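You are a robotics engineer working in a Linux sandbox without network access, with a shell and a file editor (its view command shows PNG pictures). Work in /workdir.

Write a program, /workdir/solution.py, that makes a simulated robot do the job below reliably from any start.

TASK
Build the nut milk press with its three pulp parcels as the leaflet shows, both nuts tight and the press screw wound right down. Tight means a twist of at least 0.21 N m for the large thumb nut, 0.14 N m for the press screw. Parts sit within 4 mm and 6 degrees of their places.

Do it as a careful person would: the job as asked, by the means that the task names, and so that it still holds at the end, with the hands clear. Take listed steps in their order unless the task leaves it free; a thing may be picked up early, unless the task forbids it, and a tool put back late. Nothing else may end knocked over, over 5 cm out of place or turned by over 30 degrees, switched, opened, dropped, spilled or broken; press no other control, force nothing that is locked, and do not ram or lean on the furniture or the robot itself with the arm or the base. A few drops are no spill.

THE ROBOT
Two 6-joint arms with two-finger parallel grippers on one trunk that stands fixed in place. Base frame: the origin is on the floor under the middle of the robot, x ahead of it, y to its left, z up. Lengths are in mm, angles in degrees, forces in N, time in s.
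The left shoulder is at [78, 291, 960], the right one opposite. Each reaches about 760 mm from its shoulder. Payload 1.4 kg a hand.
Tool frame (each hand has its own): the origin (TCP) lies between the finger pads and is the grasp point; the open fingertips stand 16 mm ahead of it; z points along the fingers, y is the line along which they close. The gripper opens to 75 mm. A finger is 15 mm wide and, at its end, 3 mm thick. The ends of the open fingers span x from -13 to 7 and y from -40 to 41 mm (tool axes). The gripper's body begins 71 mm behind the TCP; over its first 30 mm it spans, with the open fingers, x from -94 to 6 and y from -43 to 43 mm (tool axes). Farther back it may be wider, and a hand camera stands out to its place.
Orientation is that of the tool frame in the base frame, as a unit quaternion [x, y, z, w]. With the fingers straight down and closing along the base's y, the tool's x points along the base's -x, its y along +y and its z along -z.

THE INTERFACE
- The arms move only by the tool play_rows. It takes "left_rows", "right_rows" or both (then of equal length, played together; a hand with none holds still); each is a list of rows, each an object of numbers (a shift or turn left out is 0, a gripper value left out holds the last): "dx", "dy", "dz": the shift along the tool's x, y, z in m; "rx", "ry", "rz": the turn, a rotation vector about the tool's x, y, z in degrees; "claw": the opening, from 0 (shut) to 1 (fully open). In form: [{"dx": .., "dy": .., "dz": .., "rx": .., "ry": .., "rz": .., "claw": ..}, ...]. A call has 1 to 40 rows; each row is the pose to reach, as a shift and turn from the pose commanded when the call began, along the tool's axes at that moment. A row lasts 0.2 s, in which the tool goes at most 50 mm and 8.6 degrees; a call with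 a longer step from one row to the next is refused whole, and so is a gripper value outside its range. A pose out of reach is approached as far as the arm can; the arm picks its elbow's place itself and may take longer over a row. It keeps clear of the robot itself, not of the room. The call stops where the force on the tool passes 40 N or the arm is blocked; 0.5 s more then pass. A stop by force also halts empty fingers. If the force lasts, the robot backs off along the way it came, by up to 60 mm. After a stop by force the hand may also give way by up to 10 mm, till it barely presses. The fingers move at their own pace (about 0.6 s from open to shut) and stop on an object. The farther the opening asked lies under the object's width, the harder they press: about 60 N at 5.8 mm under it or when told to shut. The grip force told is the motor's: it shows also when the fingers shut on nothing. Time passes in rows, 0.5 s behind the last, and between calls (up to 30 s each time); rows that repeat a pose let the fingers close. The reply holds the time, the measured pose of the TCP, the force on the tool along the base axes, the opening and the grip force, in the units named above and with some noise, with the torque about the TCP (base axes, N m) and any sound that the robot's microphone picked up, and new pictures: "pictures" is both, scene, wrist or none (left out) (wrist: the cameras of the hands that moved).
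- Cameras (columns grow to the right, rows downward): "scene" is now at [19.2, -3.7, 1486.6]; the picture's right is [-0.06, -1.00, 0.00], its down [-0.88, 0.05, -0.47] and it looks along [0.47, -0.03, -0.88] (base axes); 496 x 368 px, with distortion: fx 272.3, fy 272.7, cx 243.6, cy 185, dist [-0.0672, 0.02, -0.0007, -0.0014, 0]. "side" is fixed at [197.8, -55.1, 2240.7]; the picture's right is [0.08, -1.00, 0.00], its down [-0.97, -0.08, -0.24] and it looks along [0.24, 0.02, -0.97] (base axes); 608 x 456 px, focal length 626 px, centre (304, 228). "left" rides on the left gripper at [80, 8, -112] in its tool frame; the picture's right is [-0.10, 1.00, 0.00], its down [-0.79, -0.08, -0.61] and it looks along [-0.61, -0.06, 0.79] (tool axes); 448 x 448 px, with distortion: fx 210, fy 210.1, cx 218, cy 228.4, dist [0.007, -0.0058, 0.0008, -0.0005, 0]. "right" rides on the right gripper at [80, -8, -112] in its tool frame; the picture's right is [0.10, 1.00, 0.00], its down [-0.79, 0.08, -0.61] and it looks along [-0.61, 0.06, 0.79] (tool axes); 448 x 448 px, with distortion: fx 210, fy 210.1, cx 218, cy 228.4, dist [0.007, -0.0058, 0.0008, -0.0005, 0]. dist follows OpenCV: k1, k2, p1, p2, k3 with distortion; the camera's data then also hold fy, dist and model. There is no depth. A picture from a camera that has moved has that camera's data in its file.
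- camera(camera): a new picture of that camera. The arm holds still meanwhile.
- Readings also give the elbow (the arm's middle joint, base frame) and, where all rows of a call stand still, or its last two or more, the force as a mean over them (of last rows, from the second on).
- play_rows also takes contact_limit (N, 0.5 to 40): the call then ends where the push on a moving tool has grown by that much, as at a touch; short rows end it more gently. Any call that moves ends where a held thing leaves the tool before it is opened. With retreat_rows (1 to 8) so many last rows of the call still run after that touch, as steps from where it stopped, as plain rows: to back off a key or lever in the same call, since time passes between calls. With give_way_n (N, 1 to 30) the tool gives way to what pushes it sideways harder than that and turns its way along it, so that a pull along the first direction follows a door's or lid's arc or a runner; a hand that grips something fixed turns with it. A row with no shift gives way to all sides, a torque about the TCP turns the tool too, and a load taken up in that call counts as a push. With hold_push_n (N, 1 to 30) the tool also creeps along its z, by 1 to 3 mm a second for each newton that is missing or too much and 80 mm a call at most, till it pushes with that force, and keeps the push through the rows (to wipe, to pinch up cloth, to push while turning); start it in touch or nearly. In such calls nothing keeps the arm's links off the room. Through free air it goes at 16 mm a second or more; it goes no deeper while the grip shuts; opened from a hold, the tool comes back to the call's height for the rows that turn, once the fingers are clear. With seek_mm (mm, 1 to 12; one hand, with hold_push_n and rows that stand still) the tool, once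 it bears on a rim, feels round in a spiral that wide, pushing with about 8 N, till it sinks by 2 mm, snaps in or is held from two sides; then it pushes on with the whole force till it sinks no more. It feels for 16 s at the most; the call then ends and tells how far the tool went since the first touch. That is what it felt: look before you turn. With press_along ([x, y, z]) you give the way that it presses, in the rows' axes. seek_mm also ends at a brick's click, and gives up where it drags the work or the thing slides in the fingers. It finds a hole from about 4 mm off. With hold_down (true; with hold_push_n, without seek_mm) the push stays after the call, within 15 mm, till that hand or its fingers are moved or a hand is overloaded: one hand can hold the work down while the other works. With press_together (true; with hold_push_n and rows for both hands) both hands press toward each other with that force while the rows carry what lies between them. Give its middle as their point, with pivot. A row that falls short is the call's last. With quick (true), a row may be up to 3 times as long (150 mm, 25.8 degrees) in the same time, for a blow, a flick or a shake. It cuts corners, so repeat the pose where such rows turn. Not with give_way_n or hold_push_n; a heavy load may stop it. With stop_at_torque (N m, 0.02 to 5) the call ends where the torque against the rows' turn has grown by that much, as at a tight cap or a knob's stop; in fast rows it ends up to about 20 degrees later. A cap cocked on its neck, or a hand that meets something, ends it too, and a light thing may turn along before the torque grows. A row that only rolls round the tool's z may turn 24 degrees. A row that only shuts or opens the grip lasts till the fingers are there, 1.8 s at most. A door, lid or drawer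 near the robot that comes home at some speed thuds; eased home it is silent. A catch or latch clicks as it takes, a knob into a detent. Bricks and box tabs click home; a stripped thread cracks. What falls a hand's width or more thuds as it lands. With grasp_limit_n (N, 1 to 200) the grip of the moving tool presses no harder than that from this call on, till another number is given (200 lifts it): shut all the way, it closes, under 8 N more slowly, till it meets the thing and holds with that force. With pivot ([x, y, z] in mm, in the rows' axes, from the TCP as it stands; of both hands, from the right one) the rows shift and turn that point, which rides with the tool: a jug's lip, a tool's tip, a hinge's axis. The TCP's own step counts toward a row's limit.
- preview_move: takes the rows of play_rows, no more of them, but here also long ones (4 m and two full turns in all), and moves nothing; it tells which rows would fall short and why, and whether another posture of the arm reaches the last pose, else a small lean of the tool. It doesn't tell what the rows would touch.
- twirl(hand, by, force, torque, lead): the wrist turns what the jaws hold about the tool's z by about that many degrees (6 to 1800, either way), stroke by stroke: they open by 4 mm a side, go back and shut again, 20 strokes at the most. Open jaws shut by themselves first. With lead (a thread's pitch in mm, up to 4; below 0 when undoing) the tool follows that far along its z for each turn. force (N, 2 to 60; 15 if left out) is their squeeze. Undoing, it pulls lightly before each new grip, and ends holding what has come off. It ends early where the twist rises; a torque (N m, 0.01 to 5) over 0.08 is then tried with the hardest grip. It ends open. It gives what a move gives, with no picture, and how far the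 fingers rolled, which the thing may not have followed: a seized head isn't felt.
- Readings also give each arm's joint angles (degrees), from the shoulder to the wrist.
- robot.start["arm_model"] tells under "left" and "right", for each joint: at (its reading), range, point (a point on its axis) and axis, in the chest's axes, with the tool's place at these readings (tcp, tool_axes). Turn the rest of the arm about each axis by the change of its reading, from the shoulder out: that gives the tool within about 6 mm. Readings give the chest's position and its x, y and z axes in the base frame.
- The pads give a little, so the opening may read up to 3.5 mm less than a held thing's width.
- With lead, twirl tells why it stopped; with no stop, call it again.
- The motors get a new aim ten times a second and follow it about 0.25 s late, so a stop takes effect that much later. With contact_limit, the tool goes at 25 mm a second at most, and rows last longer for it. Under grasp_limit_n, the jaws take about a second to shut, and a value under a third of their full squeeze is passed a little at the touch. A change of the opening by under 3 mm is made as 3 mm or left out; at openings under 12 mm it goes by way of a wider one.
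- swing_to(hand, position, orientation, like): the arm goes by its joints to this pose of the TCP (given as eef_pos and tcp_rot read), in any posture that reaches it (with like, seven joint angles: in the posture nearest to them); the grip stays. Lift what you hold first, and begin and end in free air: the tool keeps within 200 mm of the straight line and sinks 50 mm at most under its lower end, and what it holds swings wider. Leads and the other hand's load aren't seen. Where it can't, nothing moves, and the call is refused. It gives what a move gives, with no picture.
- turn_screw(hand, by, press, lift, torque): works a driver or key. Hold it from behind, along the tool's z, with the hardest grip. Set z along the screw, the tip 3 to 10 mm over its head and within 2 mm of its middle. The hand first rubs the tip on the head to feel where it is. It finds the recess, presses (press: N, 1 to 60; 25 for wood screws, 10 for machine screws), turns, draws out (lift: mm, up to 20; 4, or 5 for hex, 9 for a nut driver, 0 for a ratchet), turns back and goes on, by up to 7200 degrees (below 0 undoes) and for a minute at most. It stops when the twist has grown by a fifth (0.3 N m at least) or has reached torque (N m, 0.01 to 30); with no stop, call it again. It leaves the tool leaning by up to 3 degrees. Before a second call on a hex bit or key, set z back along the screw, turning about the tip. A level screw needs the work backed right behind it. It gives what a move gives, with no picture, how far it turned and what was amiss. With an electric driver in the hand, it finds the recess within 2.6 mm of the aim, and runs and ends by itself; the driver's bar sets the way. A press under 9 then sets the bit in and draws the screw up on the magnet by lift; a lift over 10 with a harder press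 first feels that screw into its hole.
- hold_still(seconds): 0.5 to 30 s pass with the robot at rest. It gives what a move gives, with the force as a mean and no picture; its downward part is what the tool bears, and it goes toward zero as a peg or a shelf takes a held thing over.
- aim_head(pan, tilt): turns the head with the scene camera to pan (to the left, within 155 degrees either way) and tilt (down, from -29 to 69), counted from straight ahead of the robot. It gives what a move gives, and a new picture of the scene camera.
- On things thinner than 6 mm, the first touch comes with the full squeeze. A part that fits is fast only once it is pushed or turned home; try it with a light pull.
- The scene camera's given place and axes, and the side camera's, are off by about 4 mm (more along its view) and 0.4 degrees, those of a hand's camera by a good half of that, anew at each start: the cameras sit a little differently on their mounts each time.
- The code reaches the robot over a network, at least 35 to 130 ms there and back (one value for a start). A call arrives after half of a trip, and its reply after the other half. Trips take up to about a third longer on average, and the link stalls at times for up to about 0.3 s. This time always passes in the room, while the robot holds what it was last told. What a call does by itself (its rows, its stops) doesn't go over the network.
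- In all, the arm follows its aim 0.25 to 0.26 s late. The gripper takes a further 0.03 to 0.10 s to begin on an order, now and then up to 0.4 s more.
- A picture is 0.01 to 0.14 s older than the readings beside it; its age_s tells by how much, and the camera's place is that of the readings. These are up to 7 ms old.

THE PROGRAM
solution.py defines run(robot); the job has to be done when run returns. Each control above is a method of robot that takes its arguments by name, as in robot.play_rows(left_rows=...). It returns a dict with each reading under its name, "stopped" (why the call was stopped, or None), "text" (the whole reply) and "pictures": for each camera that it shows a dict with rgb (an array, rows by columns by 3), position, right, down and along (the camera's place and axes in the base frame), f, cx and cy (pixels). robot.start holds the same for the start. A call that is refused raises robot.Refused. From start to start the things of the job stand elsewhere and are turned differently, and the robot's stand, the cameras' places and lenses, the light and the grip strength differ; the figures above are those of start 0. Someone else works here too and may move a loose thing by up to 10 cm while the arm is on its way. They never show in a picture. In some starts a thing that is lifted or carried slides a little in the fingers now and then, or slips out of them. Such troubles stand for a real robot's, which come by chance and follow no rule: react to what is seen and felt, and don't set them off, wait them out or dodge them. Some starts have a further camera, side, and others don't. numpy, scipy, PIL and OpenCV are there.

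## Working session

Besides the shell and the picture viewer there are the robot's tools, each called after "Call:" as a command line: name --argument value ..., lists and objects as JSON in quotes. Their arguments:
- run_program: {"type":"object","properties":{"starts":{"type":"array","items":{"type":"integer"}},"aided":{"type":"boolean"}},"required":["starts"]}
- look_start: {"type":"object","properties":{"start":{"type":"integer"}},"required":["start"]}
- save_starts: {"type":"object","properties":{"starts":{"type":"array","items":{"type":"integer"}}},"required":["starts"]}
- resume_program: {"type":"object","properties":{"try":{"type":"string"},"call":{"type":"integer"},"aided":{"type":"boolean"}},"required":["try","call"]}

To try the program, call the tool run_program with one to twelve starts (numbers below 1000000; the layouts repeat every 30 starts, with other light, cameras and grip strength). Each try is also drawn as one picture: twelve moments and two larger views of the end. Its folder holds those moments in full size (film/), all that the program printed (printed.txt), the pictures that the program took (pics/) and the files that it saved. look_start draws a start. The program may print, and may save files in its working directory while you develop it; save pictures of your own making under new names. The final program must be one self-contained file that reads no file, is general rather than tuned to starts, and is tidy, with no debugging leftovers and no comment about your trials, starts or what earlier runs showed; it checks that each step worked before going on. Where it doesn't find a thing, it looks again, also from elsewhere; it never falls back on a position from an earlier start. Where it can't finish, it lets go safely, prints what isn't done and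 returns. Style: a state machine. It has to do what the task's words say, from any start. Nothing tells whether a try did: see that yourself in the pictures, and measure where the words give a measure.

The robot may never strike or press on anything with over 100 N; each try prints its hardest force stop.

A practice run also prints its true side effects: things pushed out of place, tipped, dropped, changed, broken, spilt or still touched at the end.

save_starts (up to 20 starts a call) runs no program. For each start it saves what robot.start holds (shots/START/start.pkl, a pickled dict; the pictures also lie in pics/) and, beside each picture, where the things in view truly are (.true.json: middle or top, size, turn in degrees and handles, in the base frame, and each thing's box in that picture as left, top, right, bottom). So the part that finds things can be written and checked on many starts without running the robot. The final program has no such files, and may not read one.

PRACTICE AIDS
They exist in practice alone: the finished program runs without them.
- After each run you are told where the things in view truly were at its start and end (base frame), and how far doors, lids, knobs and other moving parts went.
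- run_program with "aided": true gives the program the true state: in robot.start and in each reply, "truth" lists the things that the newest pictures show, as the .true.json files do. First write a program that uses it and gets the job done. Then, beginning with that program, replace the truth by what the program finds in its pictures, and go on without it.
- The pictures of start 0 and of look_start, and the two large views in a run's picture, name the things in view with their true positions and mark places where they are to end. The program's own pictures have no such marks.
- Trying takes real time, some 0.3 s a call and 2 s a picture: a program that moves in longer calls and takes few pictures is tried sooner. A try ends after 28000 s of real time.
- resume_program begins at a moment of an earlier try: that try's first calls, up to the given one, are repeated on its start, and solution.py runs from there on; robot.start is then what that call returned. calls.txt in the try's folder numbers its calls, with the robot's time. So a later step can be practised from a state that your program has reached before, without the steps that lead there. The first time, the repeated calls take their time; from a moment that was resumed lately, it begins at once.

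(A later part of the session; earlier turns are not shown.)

```bash
cd /workdir && wc -l src/*.py dev/*.py && cat src/h_skills.py
```

```text
   107 src/a_geometry.py
    69 src/b_kinematics.py
   213 src/c_shapes.py
   150 src/d_view.py
   139 src/d_wfind.py
   208 src/e_world.py
   255 src/f_arm.py
   238 src/g_plan.py
   343 src/h_skills.py
   252 src/i_haul.py
   391 src/j_job.py
    36 dev/ba.py
    51 dev/cal.py
     4 dev/ed.py
    14 dev/far.py
    38 dev/fing.py
    74 dev/harness.py
    16 dev/held.py
    20 dev/lint.py
    69 dev/load.py
     8 dev/mk.py
    18 dev/plot.py
    12 dev/selfdata.py
    41 dev/servo0.py
    49 dev/sim.py
    12 dev/sits.py
    16 dev/t_back.py
    13 dev/t_back2.py
    24 dev/t_col.py
    15 dev/t_collect.py
    21 dev/t_det.py
    20 dev/t_ekf.py
    17 dev/t_fric.py
    21 dev/t_lim.py
    21 dev/t_parcel.py
    46 dev/t_phys.py
    16 dev/t_self.py
    18 dev/t_strip.py
    66 dev/t_survey.py
    27 dev/t_walk.py
    47 dev/t_wind.py
    21 dev/t_x.py
    23 dev/x.py
  3259 total


# ------------------------------------------------------------------ looking, picking and placing

HOVER = 40.0
SURVEY = [(230, -8, 985, 0, 0), (440, -30, 1030, 22, 0), (260, -40, 985, 0, 20),
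          (440, 0, 1030, 22, -15), (230, 35, 985, 0, -20), (440, 32, 1030, 22, 15)]


def note(*words):
    print(*words, flush=True)


def about(arm, T, roll):
    """The upright pose at T's place that is turned clockwise by roll from the arm's heading."""
    return flat(*T[:3, 3], bearing(T[:3, 3] - arm.root) - roll)


def upright(thing):
    """The level pose that is nearest to a thing's, at the height where it is gripped."""
    hold = PARTS[thing.kind].holds[0]
    point = flat(0, hold.y, (hold.low + hold.high) / 2)
    return flat(*(thing.T @ point)[:3, 3], yaw_of(thing.T)) @ inv(point)


class Hands:
    """What the two arms can do with the things in the world."""

    def __init__(self, robot):
        self.robot, self.world = robot, World()
        self.left, self.right = self.arms = [Arm(robot, self.world, name) for name in ('left', 'right')]
        self.left.both = self.right.both = self.arms
        self.drag = 10.0               # the force that it takes to slide the base

    def park(self, arm):
        rest = inverse(arm.root, arm.station(230, 75, 1030, 10))
        if np.abs(arm.q - rest).max() > 6:
            arm.follow(arm.pace(route(arm, Obstacles(self.world), rest, 75)), 75, free=True)

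    def travel(self, arm, T, opening=None):
        goal = arm.solve(T)
        if goal is None:
            raise Trouble(f'out of the {arm.name} arm\'s reach')
        self.park(self.right if arm is self.left else self.left)
        corners = route(arm, Obstacles(self.world), goal, max(arm.opening, opening or 0))
        arm.follow(arm.pace(corners), opening, free=True)

    def back_off(self, arm):
        """Takes the hand up until it is clear, drawing it in where the arm is too short for that."""
        obstacles = Obstacles(self.world)
        for _ in range(10):
            if obstacles.allow(arm, arm.q, arm.opening, ROOMY, arm.held):
                break
            try:
                goals = arm.line(arm.reachable(raised(arm.pose, 24)), 0.3)
            except Trouble:
                goals = arm.pace([arm.q, np.clip(arm.q - (0, 3, 0, 0, 0, 0), JOINT_LOW + 2, JOINT_HIGH - 2)], 0.3)
            arm.follow(goals)

    def overview(self, pan=12, also=()):
        """Checks with the head's camera where the loose things lie, and looks for those that are missing."""
        for arm in self.arms:
            self.park(arm)
        view = View(self.robot.aim_head(pan=pan, tilt=55)['pictures']['scene'])
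        unsure = [thing for thing in self.world.known if not thing.fitted and thing.kind not in ('base', 'holder')] + list(also)
        for thing in unsure:
            thing.lost = True
        self.world.search(view, head=True)
        for thing in unsure:
            thing.lost &= not self.world.vacant(thing.kind, thing.T)

    def scan(self, arm, turn=0):
        """Looks over the arm's side of the table; this also calibrates the arm."""
        views, obstacles = [], Obstacles(self.world)
        for reach, heading, height, tilt, roll in SURVEY:
            q = inverse(arm.root, arm.station(reach, heading + turn, height, tilt, roll))
            if obstacles.allow(arm, q, 75, ROOMY):
                self.travel(arm, arm.true_pose(q), 75)
                views.append(arm.view())
        if not arm.calibrated:
            arm.find_mount(views)
        for view in views:
            self.world.search(arm.take_in(view))

    def confirm(self, arm, thing):
        """Makes sure from close by that the thing is where it is believed to be."""
        self.world.doubt([thing], LYING * [1.5, 1.5, 1, 1, 1, 1.0 * bool(thing.shape.period)])
        view = arm.look()
        before, quality = thing.T, thing.quality or 0
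        thing.lost = True
        self.world.search(view)
        trace('   confirm', thing.kind, quality, thing.lost, gap(before, thing.T)[0])
        if thing.lost and quality > 0.57:
            thing.lost = False
        if thing.lost or gap(before, thing.T)[0] > 15:
            raise Trouble(f'the {thing.kind} has been moved')
        if thing.T is not before:
            arm.look()

    def widest(self, arm, thing, grasp, T):
        """The widest opening, up to the grasp's own, at which the fingers are clear of the other things at the pose T."""
        obstacles, least = Obstacles(self.world, [thing]), grasp.hold.width + 10
        return next((width for width in np.arange(grasp.opening, least, -3) if obstacles.allow(arm, arm.q, width, T=T)), least)

    def pick(self, arm, thing, grasp, start):
        """Takes a thing up from the table."""
        self.world.put(thing, start, LYING * 1.5)
        self.travel(arm, raised(start @ grasp.T, HOVER), grasp.opening)
        self.confirm(arm, thing)
        self.take(arm, thing, grasp, thing.T @ grasp.T)

    def take(self, arm, thing, grasp, target):
        """Goes down from above to the pose target, grips the thing and lifts it."""
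        above, opening = raised(target, grasp.hold.high - grasp.hold.low + 6), self.widest(arm, thing, grasp, target)
        arm.follow(arm.line(above), opening, free=True)
        arm.trim(above, 2.5)
        arm.follow(arm.line(target, 0.15))
        arm.trim(target, 1.5)
        trace('   at grasp', untwist(inv(target) @ arm.pose))
        if arm.pose[2, 3] - target[2, 3] > grasp.hold.high - grasp.hold.low - 2:
            raise Trouble(f'the fingers do not get down beside the {thing.kind}')
        arm.relax()
        arm.grip(0, grasp_limit_n=PARTS[thing.kind].squeeze)
        trace('   closed', arm.opening, arm.squeeze)
        if abs(arm.opening - grasp.hold.width + 1) > 5:
            arm.grip(opening)
            raise Trouble(f'the jaws missed the {thing.kind}')
        T = inv(arm.pose) @ thing.T
        T = twist(np.r_[0, 0, 0, -untwist(T @ grasp.T)[3:] * (1, 0, bool(thing.shape.period))]) @ T
        T[1, 3] -= apply(T, np.array([grasp.hold.x, grasp.hold.y, (grasp.hold.low + grasp.hold.high) / 2]))[1]
        self.world.put(thing, T, [1.0, 1.0, 0.8, 1, 1, 1], arm)
        arm.held, arm.grasp = thing, grasp
        arm.follow(arm.line(arm.reachable(raised(arm.pose, HOVER))))
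        if thing.fitted:
            thing.fitted = False
            self.back_off(arm)
        self.inspect(arm)
        trace('   lifted', thing.quality, untwist(inv(T) @ thing.T), 'z', thing.place[2, 3] - TABLE)

    def inspect(self, arm, view=None):
        """Sees how the held thing lies in the fingers; it may have slid there."""
        thing = arm.held
        if view is None:
            arm.relax()
            view = arm.view()
        for slide in (0.5, 3, 7):
            self.world.doubt([thing], np.array([1, 0.2, 1, 0.3, 1.2, 0.3]) * slide, np.eye(4))
            arm.take_in(view)
            if (thing.quality or 0) > 0.66:
                break
            trace('     poor', thing.quality)

    def sight_press(self, arm, shift):
        """Takes a picture over the press, which may have been shifted by some millimetres, and finds it in that."""
        base, held = self.world.base, arm.held
        arm.relax()
        view = arm.view()
        if held:
            self.world.doubt([held], np.array([1, 0.2, 1, 0.3, 1.2, 0.3]) * 0.5, np.eye(4))
        for doubt in (shift, 6, 15):
            self.world.doubt(self.world.press, LYING * [doubt, doubt, 1, 1, 1, doubt / 4])
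            arm.take_in(view)
            if (base.quality or 0) > 0.7:
                break
            trace('     poor base', base.quality)
        if (base.quality or 0) < 0.55:
            raise Trouble('the base is not where it was')
        if held and (held.quality or 0) < 0.66:
            self.inspect(arm, view)
        return view

    def release(self, arm, rise, ground):
        """Lets the held thing go onto the level surface that passes through the pose ground."""
        thing, grasp = arm.held, arm.grasp
        opening = self.widest(arm, thing, grasp, arm.pose)
        self.world.put(thing, levelled(thing.place, ground), np.full(6, 1.2))
        arm.held = None
        arm.relax()
        arm.grip(opening)
        arm.follow(arm.line(arm.reachable(raised(arm.pose, 12)), 0.2))
        arm.follow(arm.line(arm.reachable(raised(arm.pose, rise - 12))), grasp.opening)

    def put(self, arm, target):
        """Sets the held thing down on the table."""
        thing = arm.held

        def over(height):
            return arm.reachable(raised(target @ inv(thing.T), height))

        self.travel(arm, over(HOVER))
        self.inspect(arm)
        arm.follow(arm.line(over(6)), free=True)
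        arm.follow(arm.line(over(-6), 0.15))
        trace('   put', untwist(inv(target) @ thing.place))
        self.release(arm, HOVER, target)
        arm.look()
        self.world.put(thing, levelled(thing.T, target), LYING * 1.5)

    def motions(self, arm):
        """How the held thing's origin and heading change with one degree of each joint."""
        _, points, axes = chain(arm.root, arm.q)
        return np.vstack([np.radians(np.cross(axes, arm.held.place[:3, 3] - points)).T, axes[:, 2]])

    def align(self, arm, target, tolerance):
        """Trims the wrist until lowering the shoulder alone would land the held thing on the target."""
        oblong = arm.held.shape.period >= 180
        joints = [1, 3, 4, 5] if oblong else [1, 3, 4]
        misses = []
        for _ in range(8):
            place, J, change = arm.held.place, self.motions(arm), np.zeros(6)
            miss = np.r_[target[:3, 3] - place[:3, 3], wrap(yaw_of(target) - yaw_of(place))]
            change[joints] = np.linalg.solve(J[:len(joints), joints], miss[:len(joints)])
            change[1] = 0
            wrist = J @ change
            misses.append(np.hypot(*wrist[:2]) + abs(np.radians(wrist[3])) * arm.held.shape.size[0] / 2 * oblong)
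            if np.hypot(*wrist[:2]) + abs(np.radians(wrist[3])) * arm.held.shape.size[0] / 2 * oblong < tolerance:
                break
            arm.pulse(change)
        trace('     align', np.array(misses))

    def land(self, arm, target, tolerance, depth, draw):
        """Lowers the held thing through the pose target() and on by depth, drawing it in half way; tells how deep it got."""
        thing = arm.held
        arm.follow(arm.line(raised(target() @ inv(thing.T), 5), 0.25), free=True)
        for _ in range(2):
            self.sight_press(arm, 0.5)
            trace('   hover', thing.quality, self.world.base.quality, untwist(inv(target()) @ thing.place))
            self.align(arm, target(), tolerance)
        J, height = self.motions(arm), thing.place[2, 3] - target()[2, 3]
        down, inward = np.eye(6)[1] / -J[2, 1], np.eye(6)[3] / np.hypot(*J[:2, 3])
        path = [(share * (height + depth / 2), 0) for share in (0.15, 0.4, 0.7, 1)]
        path += [(height + depth / 2, share * draw) for share in (0.3, 0.7, 1, 1) if draw]
        path += [(height + share * depth, draw) for share in (0.75, 1)]
        arm.follow([arm.q + down * sunk + inward * drawn for sunk, drawn in path])
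        trace('   lowered', untwist(inv(target()) @ thing.place))
        self.sight_press(arm, 0.5)
        half = thing.shape.corners.max(0) * (1, 1, 0)
        heights = apply(inv(target()) @ thing.place, np.clip(thing.shape.corners, -half, half))[:, 2]
        trace('   seen', thing.quality, untwist(inv(target()) @ thing.place), 'proud', heights.max())
        return -heights.max()

    def thread(self, arm, seat, lip, room, tolerance, draw):
        """Gets the held thing past an edge lip above the pose seat(), with room to sink in; aims a little aside when it catches."""
        for attempt in range(9):
            aside = rot('z', 137 * attempt)[:, 0] * 0.45 * np.sqrt(max(0, attempt - 1)) + (0, 0, lip)
            if self.land(arm, lambda: shifted(seat(), aside), tolerance, min(room, 8) + 3.5, draw) > min(0.4 * room, 3) or room < 2:
                return
        raise Trouble(f'the {arm.held.kind} does not go in')

    def roll_of(self, arm, thing):
        """How far the hand that is round a threaded part is turned clockwise from the arm's heading."""
        return wrap(bearing(thing.T[:3, 3] - arm.root) - yaw_of(arm.pose @ inv(GRASPS[thing.kind][0].T)))

    def turn(self, arm, thing, end, sink=0.0, speed=1.0, **options):
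        """Rolls the hand round a threaded part's axis up to the angle end; tells whether a rising twist stopped it."""
        start = self.roll_of(arm, thing)
        poses = [about(arm, raised(thing.T, -sink * share), start + (end - start) * share) @ GRASPS[thing.kind][0].T
                 for share in np.linspace(0, 1, int(abs(end - start) / 10) + 2)]
        goals = [arm.solve(arm.reachable(T)) for T in poses]
        if any(q is None for q in goals):
            raise Trouble(f'the {arm.name} arm can\'t turn the {thing.kind} there')
        try:
            arm.follow(arm.pace([arm.q] + goals, speed), **options)
        except Trouble:
            if 'torque' not in (arm.reply['stopped'] or ''):
                raise
        trace('     turned', start, self.roll_of(arm, thing), bool(arm.reply['stopped']), 'lag', arm.aim - arm.q, arm.reply['left_force'], arm.reply['left_wrist_torque'], arm.opening, arm.squeeze)
        return bool(arm.reply['stopped'])

    def pull(self, steps, tolerated):
        """Takes the base by a post and draws it on, planning anew as it goes, for as long as that post serves."""
        arm, base, post = self.left, self.world.base, steps[0][0]
        height, tilt = choose_post_grip(self.world, arm, post, first_leg(steps))

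        def grip():
            return post_grip(arm, post_at(base.T, post), height, tilt)

        def standoff(T):
            back = -rot('z', bearing(T[:3, 3] - arm.root))[:, 0]
            poses = [shifted(T, back * far + (0, 0, up)) for far, up in ((50, 10), (25, 60), (0, 115))]
            return next((U for U in poses if arm.solve(U, 1) is not None), poses[-1])

        self.travel(arm, standoff(grip()), 56)
        self.world.doubt(self.world.press, LYING * [2, 2, 1, 1, 1, 1])
        arm.look()
        if (base.quality or 0) < 0.4:
            raise Trouble('the base is not where it was')
        arm.follow(arm.line(shifted(grip(), grip()[:3, 2] * (4, 4, 0)), 0.3), free=True)
        arm.relax()
        arm.grip(0, grasp_limit_n=45)
        trace('   post', post, height, tilt, base.quality, arm.opening)
        for _ in range(20 * (8 < arm.opening < 18)):
            shifts = [post_at(T, post) - post_at(base.T, post) for T in first_leg(steps)]
            if not self.tug(post, [shift for shift in shifts if abs(shift) < 56][-1:] or shifts[:1], height, tilt):
                break
            site = Site(self.world, arm)
            steps = site.clear_part(site.plan(post), tolerated)
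            if not steps or steps[0][0] != post:
                break
        arm.grip(56)
        arm.follow(arm.line(standoff(arm.pose)))
        self.overview(also=[] if (base.quality or 0) > 0.5 else [base])

    def tug(self, post, shifts, height, tilt):
        """Draws the held post a short way, leaning into the base's friction; tells whether the grip is still good."""
        arm, base, shift = self.left, self.world.base, shifts[0]
        start, way = planar(arm.pose)[0], shift / abs(shift)
        goals = [arm.solve(post_grip(arm, start + shift * share, height, tilt)) for share in (0, 0.1, 0.3, 0.5, 0.7, 0.9, 1, 1)]
        if any(q is None for q in goals) or not Obstacles(self.world, self.world.press).allow(arm, goals[-1], 14):
            return False
        force = np.array([way.real, way.imag, 0]) * self.drag
        arm.send([aim + arm.push(force, q) for aim, q in zip(arm.lead(goals)[0], goals)])
        tipped = arm.pose[2, 3] - TABLE - height
        arm.relax(rows=2)
        arm.relax()
        before = post_at(base.T, post)
        guess = dragged(base.T, POSTS[post], planar(arm.pose)[0] - start)[-1]
        self.world.move(base, guess, 5)
        arm.look()
        moved, slip = (post_at(base.T, post) - before) / way, post_at(base.T, post) - planar(arm.pose)[0]
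        trace('     tug', self.drag, np.round(shift), np.round(moved), 'up', tipped, 'slip', np.round(slip), base.quality, untwist(inv(guess) @ base.T)[[0, 1, 5]], base.T[:2, 3], yaw_of(base.T))
        self.drag = np.clip(self.drag + np.clip(0.12 * (abs(shift) - moved.real), -3, 3), 2, 16)
        outward = (slip * np.exp(-1j * np.radians(bearing(arm.pose[:2, 2])))).real
        return tipped < 12 and outward < 7 and abs(slip) < 16 and (base.quality or 0) > 0.4

    def draw_in(self, thing, arm, hook, shift):
        """Lays the shut fingers behind a far part and draws it along the table."""
        local = inv(thing.T) @ hook
        self.back_off(arm)
        arm.grip(0, grasp_limit_n=20)
        self.travel(arm, raised(hook, 30))
        self.confirm(arm, thing)
        hook = arm.reachable(thing.T @ local)
        arm.follow(arm.line(hook, 0.2))
        trace('   hooked', thing.T[:2, 3], yaw_of(thing.T), arm.pose[:3, 3] - hook[:3, 3], arm.q)
        goals = [arm.q] * 2 + arm.line(shifted(hook, shift), 0.2)
        force = shift / np.linalg.norm(shift) * 2 - (0, 0, 3.5)
        arm.send([aim + arm.push(force, q) for aim, q in zip(arm.lead(goals)[0], goals)])
        trace('   drawn', shift, arm.pose[:3, 3] - hook[:3, 3])
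        arm.relax()
        arm.follow(arm.line(arm.reachable(raised(arm.pose, 35))))
        self.overview()
        trace('   now at', thing.lost, thing.T[:2, 3], yaw_of(thing.T))
```

```bash
cd /workdir && cat src/j_job.py
```

```text
# ------------------------------------------------------------------ the job

class Step:
    """A step of the leaflet: the part, its seat on the base, and the edges (height, tolerance) it has to pass."""

    def __init__(self, kind, x, y, z, edges, lean=0.0, beyond=0.0, draw=0.0, thread=0.0, torque=0.0):
        self.kind, self.seat = kind, flat(x, y, z)
        self.lean, self.beyond = lean, beyond      # it goes in near edge first, aimed so far beyond its seat,
        self.draw = draw                           # and is drawn so far toward the robot, up against its guide
        self.thread, self.torque = thread, torque  # it is wound down by so much, and tightened with this twist
        self.edges = [(height - z, tolerance) for height, tolerance in edges]
        self.rise = self.edges[0][0] + 18
        self.thing, self.fits = None, 0

    def seats(self, arm, base):
        """The poses in which the part may be let go."""
        if self.thread:
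            return [about(arm, base @ self.seat, -STROKE / 2)]
        away = np.sign(base[0, 1])
        edge = flat(0, -away * SHAPES[self.kind].corners[:, 1].max())
        T = base @ self.seat @ flat(0, away * self.beyond) @ edge @ pose(rot('x', away * self.lean), 0) @ inv(edge)
        return [T] if self.kind == 'pan' else turns(self.kind, T)


STROKE = 180.0
OVER_POSTS = [(STUD_Z, 1.2), (SHOULDER_Z, 0.4)]
ON_STUDS = [(STUD_Z, 0.4)]
GUIDED = ('cup', 'sieve', 'pan', 'block')        # these may get caught on the rim or pins round their seat


def leaflet():
    return [Step('cup', 0, RING_Y, 14, [(19.4, 0.6)], lean=7, beyond=4.5, draw=8),
            Step('sieve', 0, RING_Y, 38, [(50, 0.5)]),
            Step('pan', 0, POST_Y, 68, [(74, 0.6)], lean=4, beyond=4, draw=7),
            Step('short rack', 0, POST_Y, 72, [(77, 0.6)], lean=10, beyond=3, draw=5),
            Step('parcel', 0, POST_Y, 82, [(83, 0.6)], lean=10, beyond=2.8),
            Step('rack', 0, POST_Y, 98, OVER_POSTS),
            Step('parcel', 0, POST_Y, 106, [(107, 0.6)]),
            Step('rack', 0, POST_Y, 122, OVER_POSTS),
            Step('parcel', 0, POST_Y, 130, [(131, 0.6)]),
            Step('board', 0, POST_Y, 146, OVER_POSTS),
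            Step('block', 0, POST_Y, 157.5, [(162, 0.5)]),
            Step('bar', 0, POST_Y, 178, ON_STUDS),
            Step('collar', -POST_X, POST_Y, 192, ON_STUDS),
            Step('collar', POST_X, POST_Y, 192, ON_STUDS),
            Step('nut', -POST_X, POST_Y, 200, ON_STUDS, thread=9, torque=0.32),
            Step('nut', POST_X, POST_Y, 200, ON_STUDS, thread=9, torque=0.32),
            Step('screw', 0, POST_Y, 173.5, [(192, 0.4)], thread=14, torque=0.22)]


class Job(Hands):
    """The state machine: each state is a method that returns the next one."""

    def __init__(self, robot):
        super().__init__(robot)
        self.steps, self.done = leaflet(), 0
        self.tries = self.troubles = self.moves = 0
        self.aimed_at = self.haul = None

    @property
    def step(self):
        return self.steps[self.done]

    def seat(self):
        """Where the held part is to go, by the newest sight of the base."""
        return self.world.base.T @ self.aimed_at

    def run(self, state):
        while state:
            trace(state)
            try:
                state = state()
            except (Trouble, self.robot.Refused) as trouble:
                note('Trouble:', trouble)
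                self.troubles += 1
                state = self.recover
            self.tries += 1
            if state and (self.troubles > 7 or self.tries > 80):
                state = self.give_up

    def wake(self):
        for arm in self.arms:
            arm.jump(inverse(arm.root, arm.station(230, arm.q[0] * arm.side, 1030, 10)))
        return self.survey

    def survey(self):
        self.overview()
        self.scan(self.right, 14)
        self.scan(self.left)
        self.world.trim_table()
        return self.search

    def loose(self, kind):
        return [thing for thing in self.world.known if thing.kind == kind and not thing.fitted]

    def final_grasps(self, step, base, obstacles):
        """The grasps with which the left arm can set the step's part on the base, as {grasp: (cost, seat)}."""
        grasps = [grasp for grasp in GRASPS[step.kind] if grasp.hold.final and (not step.thread or abs(grasp.tilt) < 1)]
        return options(self.left, obstacles, grasps, step.seats(self.left, base), step.rise - step.thread, snug=True)

    def shift(self, thing, wanted, kept=()):
        """Moves a part to a free spot, or at least draws it nearer."""
        move = choose_move(self.world, self.arms, thing, wanted, kept)
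        if move:
            cost, arm, grasp, start, end = move
            trace('   shift', thing.kind, arm.name, cost, 'tilt', grasp.tilt, grasp.hold.x, grasp.hold.y, thing.place[:2, 3], yaw_of(thing.place), end[:2, 3], yaw_of(end))
            if not thing.arm:
                self.pick(arm, thing, grasp, start)
            self.put(arm, end)
        return bool(move)

    def set_aside(self, things, sweep, base):
        """Moves one of these things off the outlines of the sweep."""
        empty = Obstacles(self.world, self.world.things, [(self.world.base.shape, base)])
        for thing in sorted(things, key=lambda thing: -np.linalg.norm(thing.T[:3, 3] - self.left.root)):
            steps = [step for step in self.steps if step.kind == thing.kind]
            if steps and thing.kind != 'screw' and self.shift(thing, self.final_grasps(steps[-1], base, empty), sweep):
                return True
        return False

    def draw_nearer(self, thing):
        """Drags a part that no hand can take, or first clears the way for that."""
        if takeable(self.arms, Obstacles(self.world, [thing]), thing.kind, thing.T):
            return False
        drag = choose_drag(self.world, self.arms, thing)
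        if drag:
            arm, hook, shift, poses, blocking = drag
            if not self.set_aside(blocking, [thing.shape.footprint(T) for T in poses], self.world.base.T):
                self.draw_in(thing, arm, hook, shift)
        return bool(drag)

    def place_base(self):
        site, base = Site(self.world, self.left), self.world.base
        if not self.haul or any(thing.kind == 'holder' for thing in site.in_the_way(self.haul)):
            self.haul = site.plan()
        steps = self.haul
        trace('   base', base.T[:2, 3], yaw_of(base.T), site.reach, np.abs([post_at(base.T, post) - site.root for post in (0, 1)]))
        if not steps:
            return self.fetch
        things = list(site.in_the_way(steps))
        trace('   plan', ''.join(str(post) for post, _ in steps), steps[-1][1][:2, 3], yaw_of(steps[-1][1]), [thing.kind for thing in things])
        margin = Shape().box(0, 244, 200, 0, 1)
        if not (self.set_aside(things, [margin.footprint(T) for _, T in steps], steps[-1][1]) or any(map(self.draw_nearer, things))):
            tolerated = next(things[:n] for n in range(len(things) + 1) if site.clear_part(steps, things[:n]))
            self.haul = None
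            self.pull(site.clear_part(steps, tolerated), tolerated)
        return self.place_base

    def choose_grasp(self, things):
        """The grasps that serve for the step, and the cheapest way to take one of these things: cost, thing, grasp, pose."""
        step, arm = self.step, self.left
        finals = self.final_grasps(step, self.world.base.T, Obstacles(self.world, [thing for thing in things if thing.fitted]))
        if not finals:
            raise Trouble(f'no grasp for setting the {step.kind} in')
        plans = [(cost + finals[grasp][0] - grasp.cost, thing, grasp, start) for thing in things for grasp, (cost, start) in
                 options(arm, Obstacles(self.world, [thing]), finals, turns(step.kind, upright(thing)), HOVER, thing.fitted).items()]
        plan = min(plans, key=lambda plan: plan[0], default=None)
        if plan:
            self.aimed_at = inv(self.world.base.T) @ finals[plan[2]][1]
        return finals, plan

    def fetch(self):
        """Gets the next part into the left hand."""
        step, things = self.step, self.loose(self.step.kind)
        if step.thing and step.thing.fitted:
            return self.wind if step.thread else self.revisit
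        if not things:
            return self.search
        finals, plan = self.choose_grasp(things)
        best = min(cost for cost, _ in finals.values())
        trace('   fetch', step.kind, 'best', best, 'plan', plan and plan[0])
        if not plan or plan[0] > best + 20 + 20 * self.moves:
            self.moves += 1
            things.sort(key=lambda thing: np.linalg.norm(thing.T[:3, 3] - self.left.root))
            if any(self.shift(thing, finals) for thing in things):
                return self.fetch
        if not plan:
            if any(map(self.draw_nearer, things)):
                return self.fetch
            raise Trouble(f'no way to take the {step.kind}')
        trace('   take', 'tilt', plan[2].tilt, plan[2].hold.x, plan[2].hold.y, plan[3][:2, 3], yaw_of(plan[3]))
        self.pick(self.left, *plan[1:])
        return self.fit

    def revisit(self, anyway=False):
        """Has another look at a part that was left on the press, and takes it up again unless it sits after all."""
        thing, arm = self.step.thing, self.left
        plan = self.choose_grasp([thing])[1]
        if not plan:
            raise Trouble(f'no way to take the {thing.kind} off the press')
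        grasp, start = plan[2:]
        thing.T = thing.T @ inv(upright(thing)) @ start
        self.travel(arm, raised(start @ grasp.T, HOVER), grasp.opening)
        if self.sits() and not anyway:
            return self.advance
        self.take(arm, thing, grasp, upright(thing) @ grasp.T)
        return self.fit

    def step_back(self):
        """The part underneath may be why this one doesn't fit: sets this one aside, and that one in afresh."""
        self.shift(self.left.held, {})
        self.done -= 1
        return self.revisit(anyway=True)

    def fit(self):
        """Sets the held part on the press."""
        step, arm, thing = self.step, self.left, self.left.held
        step.fits += 1
        if step.fits == 3 and self.done and self.steps[self.done - 1].draw:
            return self.step_back
        self.travel(arm, arm.reachable(raised(self.seat() @ inv(thing.T), step.rise)))
        self.sight_press(arm, 4)
        for lip, tolerance in step.edges:
            self.thread(arm, self.seat, lip, lip - step.thread, tolerance, step.draw)
        if lip - step.thread > 8:
            arm.follow(arm.line(raised(self.seat() @ inv(thing.T), -5), 0.2))
            self.sight_press(arm, 0.5)
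            trace('   down', untwist(inv(self.seat()) @ thing.place))
        step.thing, thing.fitted = thing, True
        if step.thread:
            self.centre(thing.place[2, 3] - 1)
            arm.held = None
            return self.wind
        self.release(arm, HOVER, self.world.base.T @ step.seat)
        return self.check

    def sits(self):
        """Whether the step's part lies in its place. It is fitted to a new picture from several leans and heights."""
        thing, view = self.step.thing, self.sight_press(self.left, 1)
        seat, (length, _, tall) = raised(self.world.base.T @ self.step.seat, 0.5), thing.shape.size
        tips = thing.kind in GUIDED
        leans = [(0, 0)] + [(side * 8, 0) for side in (-1, 1) if tips] + [(0, side * min(8, 450 / length)) for side in (-1, 1)]
        starts = [levelled(thing.T, seat) @ flat(0, 0, tall + rise) @ twist(np.array([0, 0, 0, *lean, 0.0])) @ flat(0, 0, -tall)
                  for lean in leans for rise in (0, 5)]
        fit = self.world.best_fit(view, thing, starts + [thing.T] * tips, (3, 3, 3, 4 if tips else 0.05, 4, 3))
        trace('   lies', *fit[:2], (inv(seat) @ fit[2])[:3, 3], tilt_of(fit[2]))
        let_go, found = inv(seat) @ thing.T, inv(seat) @ fit[2]
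        self.adopt(fit)
        turn = wrap(yaw_of(found), thing.shape.period) if thing.shape.period >= 180 else 0
        aside = min(np.hypot(*found[:2, 3]), np.hypot(*(found + let_go)[:2, 3]) / 2)
        if aside > 3.2 or abs(found[2, 3]) > 3 or abs(turn) > 4 or tips and tilt_of(found) > max(2.6, 180 / length):
            return False
        self.world.put(thing, levelled(thing.T, seat), (1, 1, 0.5, 0.2, 0.2, 1))
        return True

    def adopt(self, fit):
        """Takes a fit for the pose of the step's part. After a poor one the part counts as lost."""
        quality, _, T = fit
        if quality < 0.55:
            self.step.thing.lost = True
            raise Trouble(f'the {self.step.kind} is not seen on the press')
        self.world.put(self.step.thing, T, (1, 1, 0.7, 0.3, 0.3, 1))

    def height(self):
        """Sees how far above its seat the threaded part is."""
        thing, view = self.step.thing, self.sight_press(self.left, 1)
        seat = self.world.base.T @ self.step.seat
        starts = [flat(*seat[:2, 3], thing.T[2, 3] + rise, yaw) for rise in (-4, 0, 4) for yaw in range(0, int(thing.shape.period) or 1, 15)]
        fit = self.world.best_fit(view, thing, starts, (0.8, 0.8, 3, 0.8, 0.8, 8))
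        trace('   lies', *fit[:2], (inv(seat) @ fit[2])[:3, 3])
        self.adopt(fit)
        self.centre(thing.T[2, 3])
        return thing.T[2, 3] - seat[2, 3]

    def centre(self, height):
        """Takes the threaded part to be upright on its axis, at this height."""
        thing = self.step.thing
        self.world.put(thing, flat(*(self.world.base.T @ self.step.seat)[:2, 3], height, yaw_of(thing.place)), (0.5, 0.5, 1.5, 1, 1, 3))

    def regrip(self, roll, squeeze):
        """Takes the threaded part with the hand turned by roll; tells how far above its seat it is."""
        arm, thing = self.left, self.step.thing
        grasp = GRASPS[thing.kind][0]
        if gap(arm.pose, thing.T @ grasp.T)[0] < 12:
            self.turn(arm, thing, roll, free=True)
        else:
            self.travel(arm, arm.reachable(raised(about(arm, thing.T, roll) @ grasp.T, 24)), grasp.opening + 4)
            self.sight_press(arm, 4)
            arm.follow(arm.line(about(arm, thing.T, roll) @ grasp.T, 0.15), free=True)
        height = self.height()
        arm.trim(about(arm, thing.T, roll) @ grasp.T, 1.5)
        arm.relax()
        arm.grip(0, grasp_limit_n=squeeze)
        if abs(arm.opening - grasp.hold.width - 1) > 6:
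            raise Trouble(f'the jaws missed the {thing.kind}')
        return height

    def let_go(self):
        self.left.relax()
        self.left.grip(GRASPS[self.step.kind][0].opening + 4)

    def wind(self):
        """Gives the threaded part half a turn with a light grip."""
        arm = self.left
        if arm.squeeze < 3:
            self.regrip(-STROKE / 2, 15)
        stopped = self.turn(arm, self.step.thing, STROKE / 2, 1.5, stop_at_torque=0.15)
        self.let_go()
        return self.tighten if stopped else self.wind

    def tighten(self):
        """Turns slowly on with a hard grip till the twist is reached. A part that binds too high up is turned back."""
        step, arm = self.step, self.left
        if self.regrip(0, 60) > 4.5:
            self.turn(arm, step.thing, -STROKE / 2, -1)
            self.let_go()
            return self.wind
        for end in (40, 80):
            if self.turn(arm, step.thing, end, 0.2, 0.2, stop_at_torque=step.torque):
                self.let_go()
                arm.follow(arm.line(arm.reachable(raised(arm.pose, 30))))
                return self.check
            arm.relax(rows=2)
        self.let_go()
        return self.wind

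    def check(self):
        """Goes on if the part that was let go sits in its place; else it is fetched again."""
        if not (self.height() < 4.5 if self.step.thread else self.sits()):
            raise Trouble(f'the {self.step.kind} does not sit')
        return self.advance

    def advance(self):
        note(f'Step {self.done + 1} done: {self.step.kind}')
        self.done += 1
        self.tries = self.troubles = self.moves = 0
        return self.fetch if self.done < len(self.steps) else self.finish

    def finish(self):
        self.back_off(self.left)
        for arm in self.arms:
            self.park(arm)
        note('The press is built.')

    def search(self):
        """Looks for what is missing, with the head and then with the hands' cameras from further places."""
        looks = [lambda: self.overview(), lambda: self.overview(-18), lambda: self.overview(40), lambda: self.scan(self.left, -16),
                 lambda: self.scan(self.right), lambda: self.scan(self.left, 16), lambda: self.scan(self.right, 32)]
        for look in looks:
            if any(self.world.missing(kind) for kind in LOOKS if kind != 'holder'):
                look()
        trace('   missing', [kind for kind in LOOKS if self.world.missing(kind)])
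        if self.world.missing('holder') and not self.world.missing('screw'):
            self.world.add('holder', self.world.of_kind('screw')[0].T, 1)
        for thing in self.world.things:
            thing.lost &= not thing.fitted
        if self.world.missing('base') or not (self.loose(self.step.kind) or self.step.thing and self.step.thing.fitted):
            raise Trouble(f'the {"base" if self.world.missing("base") else self.step.kind} is nowhere to be seen')
        return self.fetch if self.done else self.place_base

    def write_off(self, arm):
        """Notes that the held thing has fallen: onto its seat if it was over that, else to somewhere on the table."""
        thing, place, seat = arm.held, arm.held.place, self.world.base.T @ self.step.seat
        arm.held, thing.fitted = None, thing.kind == self.step.kind and np.linalg.norm(place[:2, 3] - seat[:2, 3]) < 25
        self.world.put(thing, flat(*place[:2, 3], seat[2, 3] if thing.fitted else TABLE, yaw_of(place)), LYING)
        thing.lost = not thing.fitted
        if thing.fitted:
            self.step.thing = thing

    def clear_hands(self):
        """Takes the hands clear and sets down what they still hold."""
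        for arm in self.arms:
            arm.relax(rows=2)
            if arm.held and abs(arm.opening - arm.grasp.hold.width + 1) > 5:
                self.write_off(arm)
            if not arm.held and arm.squeeze > 3:
                arm.grip(arm.opening + 16)
            self.back_off(arm)
            arm.jump(arm.q)
            if arm.held:
                arm.held.fitted = False
                if not self.shift(arm.held, {}):
                    raise Trouble(f'no place to set the {arm.held.kind} down')

    def recover(self):
        self.haul = None
        unsure = [base for base in self.world.of_kind('base') if (base.quality or 1) < 0.55]
        self.clear_hands()
        if self.done == len(self.steps):
            return self.finish
        self.overview(also=unsure)
        return self.search if all(arm.calibrated for arm in self.arms) else self.survey

    def give_up(self):
        with suppress(Trouble, self.robot.Refused):
            self.clear_hands()
            for arm in self.arms:
                self.park(arm)
        note('Not done:', ', '.join(step.kind for step in self.steps[self.done:]) or 'taking the hands back')
```

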